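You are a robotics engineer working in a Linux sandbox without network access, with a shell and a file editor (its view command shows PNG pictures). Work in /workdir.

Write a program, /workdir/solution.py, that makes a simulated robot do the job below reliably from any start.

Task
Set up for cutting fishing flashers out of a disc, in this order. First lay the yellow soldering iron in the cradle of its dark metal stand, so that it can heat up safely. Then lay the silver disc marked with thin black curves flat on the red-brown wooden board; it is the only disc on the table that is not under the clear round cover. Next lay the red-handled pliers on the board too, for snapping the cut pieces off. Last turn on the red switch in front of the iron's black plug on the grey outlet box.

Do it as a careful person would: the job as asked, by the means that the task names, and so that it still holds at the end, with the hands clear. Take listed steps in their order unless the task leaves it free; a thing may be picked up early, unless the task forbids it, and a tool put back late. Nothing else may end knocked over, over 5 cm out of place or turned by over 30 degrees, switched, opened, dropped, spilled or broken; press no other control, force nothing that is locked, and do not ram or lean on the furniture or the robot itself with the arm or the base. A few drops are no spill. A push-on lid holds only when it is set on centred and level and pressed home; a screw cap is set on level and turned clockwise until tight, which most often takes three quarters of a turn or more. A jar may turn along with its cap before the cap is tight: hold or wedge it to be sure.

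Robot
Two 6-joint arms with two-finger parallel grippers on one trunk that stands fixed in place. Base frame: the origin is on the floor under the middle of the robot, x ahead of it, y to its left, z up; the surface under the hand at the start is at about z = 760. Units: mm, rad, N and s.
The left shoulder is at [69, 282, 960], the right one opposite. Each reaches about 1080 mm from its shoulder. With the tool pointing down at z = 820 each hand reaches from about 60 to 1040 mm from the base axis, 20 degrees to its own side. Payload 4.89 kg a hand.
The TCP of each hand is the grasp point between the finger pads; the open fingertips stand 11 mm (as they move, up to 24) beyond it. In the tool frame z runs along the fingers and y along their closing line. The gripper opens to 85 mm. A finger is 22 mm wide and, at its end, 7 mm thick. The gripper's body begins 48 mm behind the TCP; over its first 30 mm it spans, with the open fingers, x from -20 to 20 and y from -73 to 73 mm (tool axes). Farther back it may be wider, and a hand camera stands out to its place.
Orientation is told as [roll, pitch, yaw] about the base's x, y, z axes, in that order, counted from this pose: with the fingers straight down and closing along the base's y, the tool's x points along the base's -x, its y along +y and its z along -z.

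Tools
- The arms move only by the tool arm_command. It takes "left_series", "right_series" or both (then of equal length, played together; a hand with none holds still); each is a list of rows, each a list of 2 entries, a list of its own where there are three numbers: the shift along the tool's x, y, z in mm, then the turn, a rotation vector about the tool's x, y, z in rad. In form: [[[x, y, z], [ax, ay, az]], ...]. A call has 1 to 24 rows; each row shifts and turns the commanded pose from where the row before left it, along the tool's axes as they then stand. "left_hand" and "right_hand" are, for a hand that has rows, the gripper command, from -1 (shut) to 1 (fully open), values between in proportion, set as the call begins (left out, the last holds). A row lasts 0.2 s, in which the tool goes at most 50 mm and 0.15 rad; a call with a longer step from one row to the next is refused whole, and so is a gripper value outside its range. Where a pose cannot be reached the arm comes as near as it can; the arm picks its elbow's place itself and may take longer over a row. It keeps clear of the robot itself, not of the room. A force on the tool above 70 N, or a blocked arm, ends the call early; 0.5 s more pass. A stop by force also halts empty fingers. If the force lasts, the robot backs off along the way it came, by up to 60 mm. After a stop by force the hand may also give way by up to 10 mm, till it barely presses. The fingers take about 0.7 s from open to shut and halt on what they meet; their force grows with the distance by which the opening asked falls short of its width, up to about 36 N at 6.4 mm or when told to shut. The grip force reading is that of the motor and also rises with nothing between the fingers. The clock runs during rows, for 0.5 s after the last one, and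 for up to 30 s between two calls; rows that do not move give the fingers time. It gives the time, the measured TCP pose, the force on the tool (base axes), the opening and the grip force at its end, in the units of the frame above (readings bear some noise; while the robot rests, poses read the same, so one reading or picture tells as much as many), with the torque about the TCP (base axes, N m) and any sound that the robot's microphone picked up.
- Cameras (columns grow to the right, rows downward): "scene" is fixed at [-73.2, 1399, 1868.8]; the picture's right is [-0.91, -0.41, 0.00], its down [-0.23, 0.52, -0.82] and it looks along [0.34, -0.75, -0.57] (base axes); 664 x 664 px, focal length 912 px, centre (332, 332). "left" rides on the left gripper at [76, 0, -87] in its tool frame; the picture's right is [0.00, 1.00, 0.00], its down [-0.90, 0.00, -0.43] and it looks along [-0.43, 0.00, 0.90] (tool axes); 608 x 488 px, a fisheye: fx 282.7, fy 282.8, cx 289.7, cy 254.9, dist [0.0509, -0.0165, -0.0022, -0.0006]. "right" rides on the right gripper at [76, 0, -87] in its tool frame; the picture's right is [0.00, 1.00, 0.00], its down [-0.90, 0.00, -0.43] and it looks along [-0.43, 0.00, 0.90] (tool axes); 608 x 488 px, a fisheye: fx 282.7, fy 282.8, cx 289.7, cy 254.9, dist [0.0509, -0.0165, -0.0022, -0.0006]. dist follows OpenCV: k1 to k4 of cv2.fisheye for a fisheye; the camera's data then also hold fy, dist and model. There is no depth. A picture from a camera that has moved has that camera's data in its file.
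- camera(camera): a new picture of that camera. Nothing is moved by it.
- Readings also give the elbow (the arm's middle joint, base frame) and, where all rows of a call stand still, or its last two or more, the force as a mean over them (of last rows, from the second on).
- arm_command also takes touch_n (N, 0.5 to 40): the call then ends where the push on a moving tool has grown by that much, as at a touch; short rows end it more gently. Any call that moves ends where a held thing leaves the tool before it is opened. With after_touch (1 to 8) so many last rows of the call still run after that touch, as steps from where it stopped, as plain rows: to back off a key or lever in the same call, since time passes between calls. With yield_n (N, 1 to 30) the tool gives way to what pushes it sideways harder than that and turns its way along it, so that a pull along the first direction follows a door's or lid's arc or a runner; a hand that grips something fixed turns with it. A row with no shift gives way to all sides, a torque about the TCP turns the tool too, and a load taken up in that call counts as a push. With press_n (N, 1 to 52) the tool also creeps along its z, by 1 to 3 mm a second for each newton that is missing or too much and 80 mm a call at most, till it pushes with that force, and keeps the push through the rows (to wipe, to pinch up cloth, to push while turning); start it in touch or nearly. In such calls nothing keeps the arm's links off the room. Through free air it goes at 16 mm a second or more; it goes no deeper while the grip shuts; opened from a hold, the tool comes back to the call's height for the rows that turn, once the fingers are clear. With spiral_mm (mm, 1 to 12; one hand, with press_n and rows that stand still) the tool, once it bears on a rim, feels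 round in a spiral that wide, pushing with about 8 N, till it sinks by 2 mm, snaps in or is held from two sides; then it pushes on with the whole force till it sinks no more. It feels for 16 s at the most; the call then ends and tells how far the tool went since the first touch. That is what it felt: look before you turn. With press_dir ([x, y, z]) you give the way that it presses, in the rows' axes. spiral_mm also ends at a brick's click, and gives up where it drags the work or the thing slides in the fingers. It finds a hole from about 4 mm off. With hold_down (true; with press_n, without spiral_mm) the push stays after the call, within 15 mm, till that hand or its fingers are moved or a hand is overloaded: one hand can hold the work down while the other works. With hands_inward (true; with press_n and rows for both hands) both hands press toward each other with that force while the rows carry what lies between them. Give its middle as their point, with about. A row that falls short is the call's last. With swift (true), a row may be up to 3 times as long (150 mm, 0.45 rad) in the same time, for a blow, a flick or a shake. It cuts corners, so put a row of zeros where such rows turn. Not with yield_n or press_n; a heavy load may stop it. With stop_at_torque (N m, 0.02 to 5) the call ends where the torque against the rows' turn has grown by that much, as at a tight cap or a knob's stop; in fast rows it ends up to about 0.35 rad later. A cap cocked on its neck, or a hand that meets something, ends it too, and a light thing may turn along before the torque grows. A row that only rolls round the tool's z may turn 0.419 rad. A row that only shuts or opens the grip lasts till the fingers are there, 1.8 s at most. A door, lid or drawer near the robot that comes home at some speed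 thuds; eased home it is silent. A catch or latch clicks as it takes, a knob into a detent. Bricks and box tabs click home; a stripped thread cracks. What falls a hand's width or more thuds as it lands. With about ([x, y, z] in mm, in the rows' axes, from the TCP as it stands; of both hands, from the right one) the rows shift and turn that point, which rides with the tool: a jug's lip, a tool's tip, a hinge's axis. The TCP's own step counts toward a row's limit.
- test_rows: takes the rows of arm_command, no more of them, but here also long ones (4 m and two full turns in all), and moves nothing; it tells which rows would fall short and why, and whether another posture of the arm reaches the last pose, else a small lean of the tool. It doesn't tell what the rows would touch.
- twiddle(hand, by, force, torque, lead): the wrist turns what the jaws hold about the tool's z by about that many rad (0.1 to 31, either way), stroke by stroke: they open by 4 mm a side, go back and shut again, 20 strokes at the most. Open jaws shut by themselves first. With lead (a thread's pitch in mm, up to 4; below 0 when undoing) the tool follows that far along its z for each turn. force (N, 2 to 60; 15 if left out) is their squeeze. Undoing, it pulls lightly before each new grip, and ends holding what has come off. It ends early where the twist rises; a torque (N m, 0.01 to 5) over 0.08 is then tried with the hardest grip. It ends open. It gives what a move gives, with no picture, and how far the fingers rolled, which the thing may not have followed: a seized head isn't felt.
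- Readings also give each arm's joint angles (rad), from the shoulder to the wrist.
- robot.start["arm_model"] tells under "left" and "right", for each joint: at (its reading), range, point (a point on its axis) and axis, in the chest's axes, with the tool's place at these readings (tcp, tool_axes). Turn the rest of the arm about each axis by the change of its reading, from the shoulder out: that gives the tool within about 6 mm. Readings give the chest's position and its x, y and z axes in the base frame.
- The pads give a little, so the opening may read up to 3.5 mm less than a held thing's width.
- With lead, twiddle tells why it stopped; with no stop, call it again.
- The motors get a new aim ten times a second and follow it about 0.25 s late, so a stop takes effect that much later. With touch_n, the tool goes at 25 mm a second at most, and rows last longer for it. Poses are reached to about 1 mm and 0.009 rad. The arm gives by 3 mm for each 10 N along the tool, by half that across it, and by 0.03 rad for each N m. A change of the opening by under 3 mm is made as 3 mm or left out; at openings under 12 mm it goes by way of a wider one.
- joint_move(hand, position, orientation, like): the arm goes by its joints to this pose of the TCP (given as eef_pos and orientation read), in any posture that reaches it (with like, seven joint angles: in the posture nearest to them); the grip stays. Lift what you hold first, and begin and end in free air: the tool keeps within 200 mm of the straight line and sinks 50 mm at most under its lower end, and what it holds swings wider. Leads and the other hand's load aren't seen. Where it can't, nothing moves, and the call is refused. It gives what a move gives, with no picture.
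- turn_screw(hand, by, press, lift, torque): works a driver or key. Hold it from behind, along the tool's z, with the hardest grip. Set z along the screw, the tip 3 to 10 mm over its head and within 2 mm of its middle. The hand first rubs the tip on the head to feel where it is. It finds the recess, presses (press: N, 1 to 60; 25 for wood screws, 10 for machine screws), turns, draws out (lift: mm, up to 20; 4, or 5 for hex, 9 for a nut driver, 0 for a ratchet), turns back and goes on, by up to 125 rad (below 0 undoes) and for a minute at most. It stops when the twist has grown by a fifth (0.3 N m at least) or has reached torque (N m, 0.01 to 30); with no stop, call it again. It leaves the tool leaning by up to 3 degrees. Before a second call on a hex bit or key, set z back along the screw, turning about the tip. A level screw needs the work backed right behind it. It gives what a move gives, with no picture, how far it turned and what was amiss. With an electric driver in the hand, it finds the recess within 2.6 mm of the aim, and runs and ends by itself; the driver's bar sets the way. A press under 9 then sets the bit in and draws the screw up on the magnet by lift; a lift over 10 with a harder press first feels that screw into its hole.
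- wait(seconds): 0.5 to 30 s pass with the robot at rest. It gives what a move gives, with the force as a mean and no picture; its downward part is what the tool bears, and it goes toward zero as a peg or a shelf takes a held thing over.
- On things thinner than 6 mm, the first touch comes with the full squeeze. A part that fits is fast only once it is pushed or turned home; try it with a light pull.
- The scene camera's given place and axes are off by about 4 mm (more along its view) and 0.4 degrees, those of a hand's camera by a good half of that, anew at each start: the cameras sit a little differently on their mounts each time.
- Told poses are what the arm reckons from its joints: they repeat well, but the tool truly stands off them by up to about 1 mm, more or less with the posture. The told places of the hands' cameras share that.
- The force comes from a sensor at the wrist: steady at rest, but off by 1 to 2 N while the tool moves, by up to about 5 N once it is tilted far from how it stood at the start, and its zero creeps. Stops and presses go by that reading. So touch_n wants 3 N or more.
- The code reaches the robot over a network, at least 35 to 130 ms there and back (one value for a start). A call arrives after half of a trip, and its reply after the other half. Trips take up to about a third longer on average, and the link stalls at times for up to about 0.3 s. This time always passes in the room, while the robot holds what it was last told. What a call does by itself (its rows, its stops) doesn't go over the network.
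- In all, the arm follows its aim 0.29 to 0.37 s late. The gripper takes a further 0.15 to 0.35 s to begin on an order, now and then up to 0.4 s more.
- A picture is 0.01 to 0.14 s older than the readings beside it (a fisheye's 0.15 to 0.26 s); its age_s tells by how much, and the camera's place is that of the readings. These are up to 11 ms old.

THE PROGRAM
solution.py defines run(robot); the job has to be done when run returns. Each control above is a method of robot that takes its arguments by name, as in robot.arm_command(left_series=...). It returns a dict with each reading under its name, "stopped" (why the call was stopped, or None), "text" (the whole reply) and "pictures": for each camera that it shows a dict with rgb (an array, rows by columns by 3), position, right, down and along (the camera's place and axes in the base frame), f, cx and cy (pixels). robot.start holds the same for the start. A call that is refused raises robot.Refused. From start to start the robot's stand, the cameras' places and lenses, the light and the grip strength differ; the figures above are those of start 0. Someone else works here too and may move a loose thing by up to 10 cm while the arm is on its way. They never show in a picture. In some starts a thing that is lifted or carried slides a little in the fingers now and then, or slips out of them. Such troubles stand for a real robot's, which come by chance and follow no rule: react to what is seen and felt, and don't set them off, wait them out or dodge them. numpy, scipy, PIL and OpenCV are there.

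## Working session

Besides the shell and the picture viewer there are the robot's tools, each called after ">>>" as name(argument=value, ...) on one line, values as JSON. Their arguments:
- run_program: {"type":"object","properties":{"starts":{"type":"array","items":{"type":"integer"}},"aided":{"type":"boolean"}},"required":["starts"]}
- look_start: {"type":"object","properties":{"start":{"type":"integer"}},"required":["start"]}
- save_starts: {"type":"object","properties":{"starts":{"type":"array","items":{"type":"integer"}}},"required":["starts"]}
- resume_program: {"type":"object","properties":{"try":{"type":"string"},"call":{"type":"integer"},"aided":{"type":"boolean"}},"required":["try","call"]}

Start 0 reads:
clock: 0.0
left_eef_pos: [658.6, 324.8, 1093.4]
left_orientation: [0.0, 0.0, 0.0]
left_contact_force: [0.0, 0.0, 0.0]
left_torque: [0.0, 0.0, 0.0]
left_grip_width: 85.3
left_grip_force: 0.1
left_joint angles: [-0.065, 0.239, 0.0, 1.428, 1.667, 1.571, -0.066]
left_elbow: [161.1, 420.0, 1372.9]
right_eef_pos: [515.4, -219.2, 1020.8]
right_orientation: [0.0, 0.001, 0.0]
right_contact_force: [0.0, 0.0, 0.0]
right_torque: [0.0, 0.0, 0.0]
right_grip_width: 85.3
right_grip_force: 0.0
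right_joint angles: [0.143, 0.016, 0.0, 1.871, 1.887, 1.571, 0.143]
right_elbow: [66.0, -412.1, 1385.0]
chest position: [-0.2, 0.0, 959.9]
chest axes: [[1.0, -0.0002, 0.0], [0.0002, 1.0, 0.0], [0.0, 0.0, 1.0]]
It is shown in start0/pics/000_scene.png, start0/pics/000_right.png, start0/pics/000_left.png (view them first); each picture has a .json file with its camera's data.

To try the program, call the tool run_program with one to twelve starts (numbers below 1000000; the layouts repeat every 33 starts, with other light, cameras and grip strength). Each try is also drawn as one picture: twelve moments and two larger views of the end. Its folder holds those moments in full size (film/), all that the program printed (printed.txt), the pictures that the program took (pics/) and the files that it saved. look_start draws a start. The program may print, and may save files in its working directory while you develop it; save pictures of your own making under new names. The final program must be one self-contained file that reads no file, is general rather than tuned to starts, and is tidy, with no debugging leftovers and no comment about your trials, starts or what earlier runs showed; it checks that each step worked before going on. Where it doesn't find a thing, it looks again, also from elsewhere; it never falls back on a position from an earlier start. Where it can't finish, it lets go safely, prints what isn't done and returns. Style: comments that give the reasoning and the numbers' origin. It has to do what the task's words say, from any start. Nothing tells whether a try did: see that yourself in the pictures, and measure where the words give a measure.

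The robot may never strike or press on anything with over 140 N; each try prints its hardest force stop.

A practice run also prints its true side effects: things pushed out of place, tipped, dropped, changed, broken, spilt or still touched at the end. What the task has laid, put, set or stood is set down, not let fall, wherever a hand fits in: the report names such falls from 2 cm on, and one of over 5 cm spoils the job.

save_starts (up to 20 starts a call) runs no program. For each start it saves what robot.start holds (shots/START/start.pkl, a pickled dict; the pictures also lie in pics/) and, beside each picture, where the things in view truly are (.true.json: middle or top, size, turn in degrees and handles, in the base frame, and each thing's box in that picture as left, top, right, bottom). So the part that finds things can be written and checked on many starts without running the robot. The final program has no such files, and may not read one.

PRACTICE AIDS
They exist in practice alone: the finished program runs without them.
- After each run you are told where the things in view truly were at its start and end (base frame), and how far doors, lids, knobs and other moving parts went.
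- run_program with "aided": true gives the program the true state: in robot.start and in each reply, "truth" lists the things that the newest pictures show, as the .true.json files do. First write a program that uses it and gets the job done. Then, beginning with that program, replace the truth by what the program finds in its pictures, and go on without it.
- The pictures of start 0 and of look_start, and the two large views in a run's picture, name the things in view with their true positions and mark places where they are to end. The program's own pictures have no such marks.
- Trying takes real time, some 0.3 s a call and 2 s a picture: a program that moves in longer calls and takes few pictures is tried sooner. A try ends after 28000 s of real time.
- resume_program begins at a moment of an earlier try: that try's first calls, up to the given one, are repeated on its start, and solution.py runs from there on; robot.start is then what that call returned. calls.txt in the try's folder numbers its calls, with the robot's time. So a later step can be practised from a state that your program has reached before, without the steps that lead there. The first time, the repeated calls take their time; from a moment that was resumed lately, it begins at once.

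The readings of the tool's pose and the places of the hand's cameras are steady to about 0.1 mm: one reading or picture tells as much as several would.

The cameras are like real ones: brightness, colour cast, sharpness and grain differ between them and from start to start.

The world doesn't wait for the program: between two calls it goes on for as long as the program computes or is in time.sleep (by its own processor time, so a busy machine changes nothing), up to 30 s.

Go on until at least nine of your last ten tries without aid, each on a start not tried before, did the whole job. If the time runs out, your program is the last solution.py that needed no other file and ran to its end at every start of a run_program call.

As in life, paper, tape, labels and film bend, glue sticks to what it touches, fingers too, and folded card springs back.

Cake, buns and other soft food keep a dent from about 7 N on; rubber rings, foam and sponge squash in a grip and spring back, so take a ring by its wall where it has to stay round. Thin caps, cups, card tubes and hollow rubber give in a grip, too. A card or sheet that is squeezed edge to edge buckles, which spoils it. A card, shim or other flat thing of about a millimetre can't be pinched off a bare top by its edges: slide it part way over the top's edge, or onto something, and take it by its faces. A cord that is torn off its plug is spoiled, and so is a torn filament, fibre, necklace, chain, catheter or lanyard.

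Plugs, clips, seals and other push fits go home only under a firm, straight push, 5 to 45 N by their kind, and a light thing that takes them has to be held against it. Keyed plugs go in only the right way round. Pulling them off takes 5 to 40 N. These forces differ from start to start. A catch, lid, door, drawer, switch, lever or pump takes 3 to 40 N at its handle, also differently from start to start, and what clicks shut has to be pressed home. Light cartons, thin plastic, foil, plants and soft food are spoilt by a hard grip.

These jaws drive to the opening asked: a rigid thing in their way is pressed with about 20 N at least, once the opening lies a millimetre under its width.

```bash
cd /workdir; ls -laR . | head -50; cat start0/pics/*.json; nproc; free -g; python3 -c "import cv2, scipy, numpy, PIL; print(cv2.__version__, scipy.__version__, numpy.__version__, PIL.__version__)"; python3 --version; pip list 2>/dev/null
```

```text
.:
total 16
drwxr-xr-x  4 agent agent 4096 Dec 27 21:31 .
drwxr-xr-x 22 root  root  4096 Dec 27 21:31 ..
drwxr-xr-x  2 agent agent 4096 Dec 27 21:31 pics
drwxr-xr-x  3 agent agent 4096 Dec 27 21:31 start0

./pics:
total 8
drwxr-xr-x 2 agent agent 4096 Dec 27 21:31 .
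drwxr-xr-x 4 agent agent 4096 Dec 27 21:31 ..

./start0:
total 12
drwxr-xr-x 3 agent agent 4096 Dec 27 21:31 .
drwxr-xr-x 4 agent agent 4096 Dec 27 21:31 ..
drwxr-xr-x 2 agent agent 4096 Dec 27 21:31 pics

./start0/pics:
total 1452
drwxr-xr-x 2 agent agent   4096 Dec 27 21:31 .
drwxr-xr-x 3 agent agent   4096 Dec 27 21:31 ..
-rw-r--r-- 1 agent agent    269 Jan  1  1970 000_left.json
-rw-r--r-- 1 agent agent 434624 Jan  1  1970 000_left.png
-rw-r--r-- 1 agent agent    271 Jan  1  1970 000_right.json
-rw-r--r-- 1 agent agent 445518 Jan  1  1970 000_right.png
-rw-r--r-- 1 agent agent    196 Jan  1  1970 000_scene.json
-rw-r--r-- 1 agent agent 579277 Jan  1  1970 000_scene.png
{"position": [582.0, 324.7, 1180.4], "right": [0.0012, 1.0, -0.0], "down": [0.9025, -0.001, 0.4307], "along": [0.4307, -0.0006, -0.9025], "f": 282.7, "cx": 289.7, "cy": 254.9, "fy": 282.8, "dist": [0.0509, -0.0165, -0.0022, -0.0006], "model": "fisheye", "age_s": 0.243}{"position": [439.9, -219.6, 1107.6], "right": [0.0006, 1.0, 0.0002], "down": [0.903, -0.0006, 0.4296], "along": [0.4296, -0.0002, -0.903], "f": 282.7, "cx": 289.7, "cy": 254.9, "fy": 282.8, "dist": [0.0509, -0.0165, -0.0022, -0.0006], "model": "fisheye", "age_s": 0.194}{"position": [-73.2, 1399.0, 1868.8], "right": [-0.9128, -0.4084, 0.0], "down": [-0.2319, 0.5185, -0.823], "along": [0.3361, -0.7513, -0.568], "f": 912.2, "cx": 332.0, "cy": 332.0, "age_s": 0.042}2
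               total        used        free      shared  buff/cache   available
Mem:               3           0           3           0           0           3
Swap:              0           0           0
4.12.0 1.16.1 2.3.5 12.3.0
Python 3.13.15
```

View /workdir/start0/pics/000_scene.png

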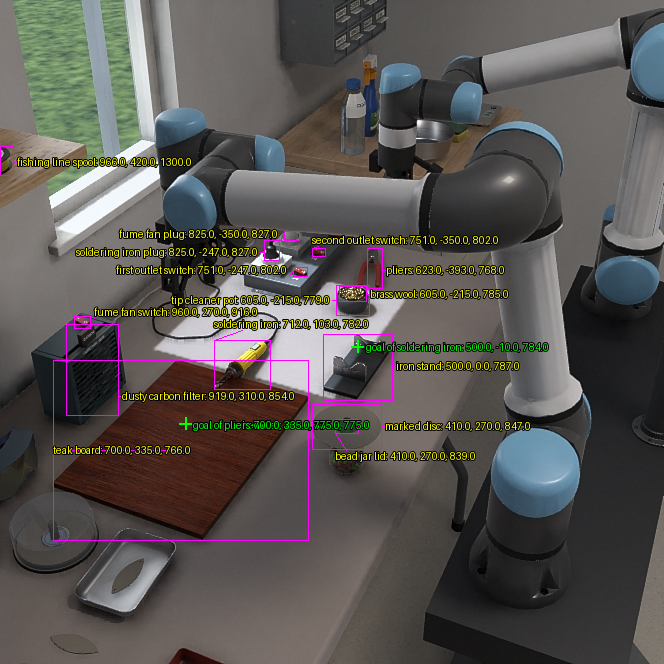

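View /workdir/start0/pics/000_right.png

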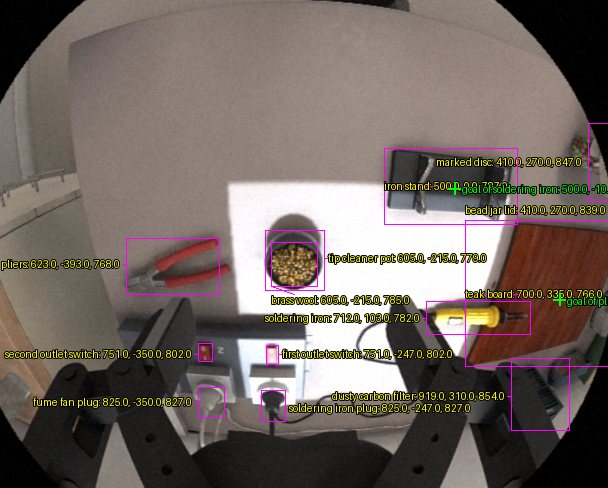

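View /workdir/start0/pics/000_left.png

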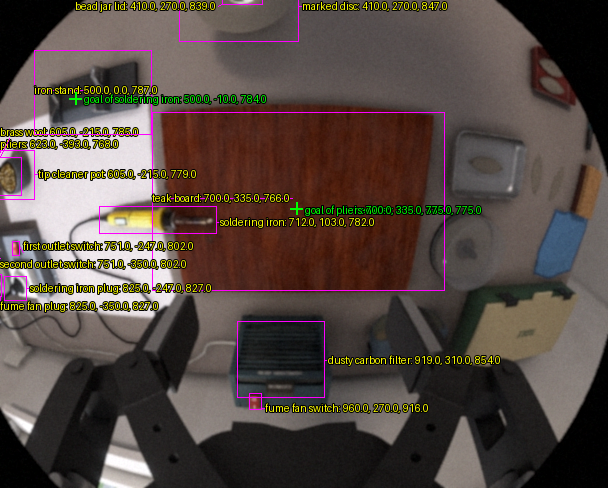

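>>> save_starts(starts=[0,1,2,3,4,5,6,7,8,9,10,11,12,13,14,15,16,17,18,19])

```text
shots/0: start.pkl, pics/000_scene.true.json, pics/000_right.true.json, pics/000_left.true.json
shots/1: start.pkl, pics/000_scene.true.json, pics/000_right.true.json, pics/000_left.true.json
shots/2: start.pkl, pics/000_scene.true.json, pics/000_right.true.json, pics/000_left.true.json
shots/3: start.pkl, pics/000_scene.true.json, pics/000_right.true.json, pics/000_left.true.json
shots/4: start.pkl, pics/000_scene.true.json, pics/000_right.true.json, pics/000_left.true.json
shots/5: start.pkl, pics/000_scene.true.json, pics/000_right.true.json, pics/000_left.true.json
shots/6: start.pkl, pics/000_scene.true.json, pics/000_right.true.json, pics/000_left.true.json
shots/7: start.pkl, pics/000_scene.true.json, pics/000_right.true.json, pics/000_left.true.json
shots/8: start.pkl, pics/000_scene.true.json, pics/000_right.true.json, pics/000_left.true.json
shots/9: start.pkl, pics/000_scene.true.json, pics/000_right.true.json, pics/000_left.true.json
shots/10: start.pkl, pics/000_scene.true.json, pics/000_right.true.json, pics/000_left.true.json
shots/11: start.pkl, pics/000_scene.true.json, pics/000_right.true.json, pics/000_left.true.json
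shots/12: start.pkl, pics/000_scene.true.json, pics/000_right.true.json, pics/000_left.true.json
shots/13: start.pkl, pics/000_scene.true.json, pics/000_right.true.json, pics/000_left.true.json
shots/14: start.pkl, pics/000_scene.true.json, pics/000_right.true.json, pics/000_left.true.json
shots/15: start.pkl, pics/000_scene.true.json, pics/000_right.true.json, pics/000_left.true.json
shots/16: start.pkl, pics/000_scene.true.json, pics/000_right.true.json, pics/000_left.true.json
shots/17: start.pkl, pics/000_scene.true.json, pics/000_right.true.json, pics/000_left.true.json
shots/18: start.pkl, pics/000_scene.true.json, pics/000_right.true.json, pics/000_left.true.json
shots/19: start.pkl, pics/000_scene.true.json, pics/000_right.true.json, pics/000_left.true.json
```

>>> save_starts(starts=[20,21,22,23,24,25,26,27,28,29,30,31,32,33,34,35,36,37,38,39])

```text
shots/20: start.pkl, pics/000_scene.true.json, pics/000_right.true.json, pics/000_left.true.json
shots/21: start.pkl, pics/000_scene.true.json, pics/000_right.true.json, pics/000_left.true.json
shots/22: start.pkl, pics/000_scene.true.json, pics/000_right.true.json, pics/000_left.true.json
shots/23: start.pkl, pics/000_scene.true.json, pics/000_right.true.json, pics/000_left.true.json
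shots/24: start.pkl, pics/000_scene.true.json, pics/000_right.true.json, pics/000_left.true.json
shots/25: start.pkl, pics/000_scene.true.json, pics/000_right.true.json, pics/000_left.true.json
shots/26: start.pkl, pics/000_scene.true.json, pics/000_right.true.json, pics/000_left.true.json
shots/27: start.pkl, pics/000_scene.true.json, pics/000_right.true.json, pics/000_left.true.json
shots/28: start.pkl, pics/000_scene.true.json, pics/000_right.true.json, pics/000_left.true.json
shots/29: start.pkl, pics/000_scene.true.json, pics/000_right.true.json, pics/000_left.true.json
shots/30: start.pkl, pics/000_scene.true.json, pics/000_right.true.json, pics/000_left.true.json
shots/31: start.pkl, pics/000_scene.true.json, pics/000_right.true.json, pics/000_left.true.json
shots/32: start.pkl, pics/000_scene.true.json, pics/000_right.true.json, pics/000_left.true.json
shots/33: start.pkl, pics/000_scene.true.json, pics/000_right.true.json, pics/000_left.true.json
shots/34: start.pkl, pics/000_scene.true.json, pics/000_right.true.json, pics/000_left.true.json
shots/35: start.pkl, pics/000_scene.true.json, pics/000_right.true.json, pics/000_left.true.json
shots/36: start.pkl, pics/000_scene.true.json, pics/000_right.true.json, pics/000_left.true.json
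shots/37: start.pkl, pics/000_scene.true.json, pics/000_right.true.json, pics/000_left.true.json
shots/38: start.pkl, pics/000_scene.true.json, pics/000_right.true.json, pics/000_left.true.json
shots/39: start.pkl, pics/000_scene.true.json, pics/000_right.true.json, pics/000_left.true.json
```

```bash
cd /workdir; ls shots/0 shots/0/pics; cat shots/0/pics/000_scene.true.json; echo; python3 -c "
import pickle
s=pickle.load(open('shots/0/start.pkl','rb'))
for k,v in s.items():
    if k=='pictures':
        for c,p in v.items():
            print(c,{a:(b if a!='rgb' else b.shape) for a,b in p.items()})
    else: print(k,':',v)
"
```

```text
shots/0:
pics
start.pkl

shots/0/pics:
000_left.json
000_left.png
000_left.true.json
000_right.json
000_right.png
000_right.true.json
000_scene.json
000_scene.png
000_scene.true.json
{"time_s": 0.0, "things": [{"name": "soldering iron", "centre": [712.0, 103.0, 782.0], "size": [224.0, 37.0, 37.0], "yaw": -90.0, "tilt": 7, "foot_top_z": [749.0, 814.0], "box": [214, 340, 270, 389]}, {"name": "iron stand cradle", "top": [500.0, -10.0, 784.0], "size": [190.0, 60.0], "yaw": -90.0}, {"name": "marked disc", "centre": [410.0, 270.0, 847.0], "size": [120.0, 120.0, 1.0], "yaw": -90.0, "tilt": 0, "foot_top_z": [846.0, 848.0], "box": [312, 404, 381, 449]}, {"name": "teak board", "centre": [700.0, 335.0, 766.0], "size": [400.0, 300.0, 12.0], "yaw": -90.0, "tilt": 0, "foot_top_z": [760.0, 772.0], "box": [53, 360, 308, 540]}, {"name": "pliers", "centre": [623.0, -393.0, 768.0], "size": [173.0, 40.0, 16.0], "yaw": -72.0, "tilt": 1, "foot_top_z": [758.0, 777.0], "handles": [[618.0, -353.0, 767.0]], "box": [367, 248, 382, 288]}, {"name": "first outlet switch", "centre": [751.0, -247.0, 802.0], "moves": "turns", "axis": [0.0, 1.0, 0.0], "pivot": [752.0,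 -247.0, 799.0], "now": -14.0, "shut_open": [-14.0, 14.0], "box": [293, 267, 307, 276]}, {"name": "brass wool", "centre": [605.0, -215.0, 785.0], "size": [60.0, 60.0, 43.0], "yaw": -70.0, "tilt": 0, "foot_top_z": [764.0, 807.0], "box": [339, 286, 366, 301]}, {"name": "tip cleaner pot", "centre": [605.0, -215.0, 779.0], "size": [74.0, 72.0, 38.0], "yaw": -70.0, "tilt": 0, "foot_top_z": [760.0, 798.0], "box": [336, 285, 369, 315]}, {"name": "iron stand", "centre": [500.0, 0.0, 787.0], "size": [190.0, 75.0, 54.0], "yaw": -90.0, "tilt": 0, "foot_top_z": [760.0, 814.0], "box": [323, 334, 392, 400]}, {"name": "second outlet switch", "centre": [751.0, -350.0, 802.0], "moves": "turns", "axis": [0.0, 1.0, 0.0], "pivot": [752.0, -350.0, 799.0], "now": -14.0, "shut_open": [-14.0, 14.0], "box": [312, 248, 325, 256]}, {"name": "fume fan switch", "centre": [960.0, 270.0, 916.0], "moves": "turns", "axis": [0.0, 1.0, 0.0], "pivot": [961.0, 270.0, 913.0], "now": -14.0, "shut_open": [-14.0, 14.0], "box": [74, 316, 90, 328]}, {"name": "bead jar lid", "centre": [410.0, 270.0, 839.0], "size": [53.0, 52.0, 14.0], "yaw": -90.0, "tilt": 0, "foot_top_z": [832.0, 846.0], "box": [335, 419, 358, 433]}, {"name": "dusty carbon filter", "centre": [919.0, 310.0, 854.0], "size": [124.0, 10.0, 160.0], "yaw": -90.0, "tilt": 0, "foot_top_z": [774.0, 934.0], "box": [66, 324, 118, 415]}, {"name": "soldering iron plug", "centre": [825.0, -247.0, 827.0], "size": [36.0, 36.0, 57.0], "yaw": -90.0, "tilt": 0, "foot_top_z": [798.0, 855.0], "box": [264, 240, 279, 260]}, {"name": "fishing line spool", "centre": [966.0, 420.0, 1300.0], "size": [89.0, 89.0, 20.0], "yaw": -71.0, "tilt": 0, "foot_top_z": [1290.0, 1310.0], "box": [0, 146, 13, 175]}, {"name": "fume fan plug", "centre": [825.0, -350.0, 827.0], "size": [36.0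, 36.0, 57.0], "yaw": -90.0, "tilt": 0, "foot_top_z": [798.0, 855.0], "box": [284, 231, 299, 240]}]}
stopped : None
text : clock: 0.0
left_eef_pos: [658.6, 324.8, 1093.4]
left_orientation: [0.0, 0.0, 0.0]
left_contact_force: [0.0, 0.0, 0.0]
left_torque: [0.0, 0.0, 0.0]
left_grip_width: 85.3
left_grip_force: 0.1
left_joint angles: [-0.065, 0.239, 0.0, 1.428, 1.667, 1.571, -0.066]
left_elbow: [161.1, 420.0, 1372.9]
right_eef_pos: [515.4, -219.2, 1020.8]
right_orientation: [0.0, 0.001, 0.0]
right_contact_force: [0.0, 0.0, 0.0]
right_torque: [0.0, 0.0, 0.0]
right_grip_width: 85.3
right_grip_force: 0.0
right_joint angles: [0.143, 0.016, 0.0, 1.871, 1.887, 1.571, 0.143]
right_elbow: [66.0, -412.1, 1385.0]
chest position: [-0.2, 0.0, 959.9]
chest axes: [[1.0, -0.0002, 0.0], [0.0002, 1.0, 0.0], [0.0, 0.0, 1.0]]
clock : 0.0
left_eef_pos : [658.6, 324.8, 1093.4]
left_orientation : [0.0, 0.0, 0.0]
left_contact_force : [0.0, 0.0, 0.0]
left_torque : [0.0, 0.0, 0.0]
left_grip_width : 85.3
left_grip_force : 0.1
left_joint angles : [-0.065, 0.239, 0.0, 1.428, 1.667, 1.571, -0.066]
left_elbow : [161.1, 420.0, 1372.9]
right_eef_pos : [515.4, -219.2, 1020.8]
right_orientation : [0.0, 0.001, 0.0]
right_contact_force : [0.0, 0.0, 0.0]
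right_torque : [0.0, 0.0, 0.0]
right_grip_width : 85.3
right_grip_force : 0.0
right_joint angles : [0.143, 0.016, 0.0, 1.871, 1.887, 1.571, 0.143]
right_elbow : [66.0, -412.1, 1385.0]
chest position : [-0.2, 0.0, 959.9]
chest axes : [[1.0, -0.0002, 0.0], [0.0002, 1.0, 0.0], [0.0, 0.0, 1.0]]
scene {'position': array([ -73.2, 1399. , 1868.8]), 'right': array([-0.9128, -0.4084,  0.    ]), 'down': array([-0.2319,  0.5185, -0.823 ]), 'along': array([ 0.3361, -0.7513, -0.568 ]), 'f': 912.2, 'cx': 332.0, 'cy': 332.0, 'age_s': 0.042, 'rgb': (664, 664, 3)}
right {'position': array([ 439.9, -219.6, 1107.6]), 'right': array([6.e-04, 1.e+00, 2.e-04]), 'down': array([ 9.030e-01, -6.000e-04,  4.296e-01]), 'along': array([ 4.296e-01, -2.000e-04, -9.030e-01]), 'f': 282.7, 'cx': 289.7, 'cy': 254.9, 'fy': 282.8, 'dist': array([ 0.0509, -0.0165, -0.0022, -0.0006]), 'model': 'fisheye', 'age_s': 0.194, 'rgb': (488, 608, 3)}
left {'position': array([ 582. ,  324.7, 1180.4]), 'right': array([ 0.0012,  1.    , -0.    ]), 'down': array([ 0.9025, -0.001 ,  0.4307]), 'along': array([ 4.307e-01, -6.000e-04, -9.025e-01]), 'f': 282.7, 'cx': 289.7, 'cy': 254.9, 'fy': 282.8, 'dist': array([ 0.0509, -0.0165, -0.0022, -0.0006]), 'model': 'fisheye', 'age_s': 0.243, 'rgb': (488, 608, 3)}
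arm_model : {'left': {'at': [-0.06528, 0.23963, 0.0, 1.42698, 1.66679, 1.57062, -0.06597], 'range': [[-2.96706, 2.96706], [-1.65806, 1.95477], [0.0, 0.0], [0.03491, 2.86234], [-1.15192, 4.76475], [-2.96706, 2.96706], [-3.05433, 3.05433]], 'point': [[60.0, 420.0, 0.0], [69.0, 282.3, 0.0], [69.0, 282.3, 0.0], [161.1, 419.6, 412.8], [550.5, 445.1, 375.3], [558.8, 318.3, 375.3], [658.6, 324.8, 275.3]], 'axis': [[0.0, 0.0, -1.0], [-0.0653, 0.9979, 0.0], [0.0, 0.0, 0.0], [-0.0653, 0.9979, 0.0], [0.0653, -0.9979, 0.0], [0.9979, 0.0653, 0.0], [0.0, 0.0002, 1.0]], 'slides': [False, False, False, False, False, False, False], 'tcp': [658.6, 324.8, 133.2], 'tool_axes': [[-1.0, 0.0006, 0.0], [0.0006, 1.0, -0.0002], [0.0, -0.0002, -1.0]]}, 'right': {'at': [0.14277, 0.01641, 0.0, 1.87082, 1.88618, 1.5708, 0.14277], 'range': [[-2.96706, 2.96706], [-1.65806, 1.95477], [0.0, 0.0], [0.03491, 2.86234], [-1.15192, 4.76475], [-2.96706, 2.96706], [-3.05433, 3.05433]], 'point': [[60.0, -420.0, 0.0], [40.4, -283.4, 0.0], [40.4, -283.4, 0.0], [65.9, -412.1, 424.9], [434.7, -359.1, 303.0], [416.6, -233.4, 303.0], [515.5, -219.2, 202.9]], 'axis': [[0.0, 0.0, 1.0], [-0.1423, 0.9898, 0.0], [0.0, 0.0, 0.0], [-0.1423, 0.9898, 0.0], [0.1423, -0.9898, 0.0], [-0.9898, -0.1423, 0.001], [-0.001, -0.0001, -1.0]], 'slides': [False, False, False, False, False, False, False], 'tcp': [515.4, -219.2, 60.8], 'tool_axes': [[-1.0, 0.0001, 0.001], [0.0001, 1.0, -0.0001], [-0.001, -0.0001, -1.0]]}}
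```

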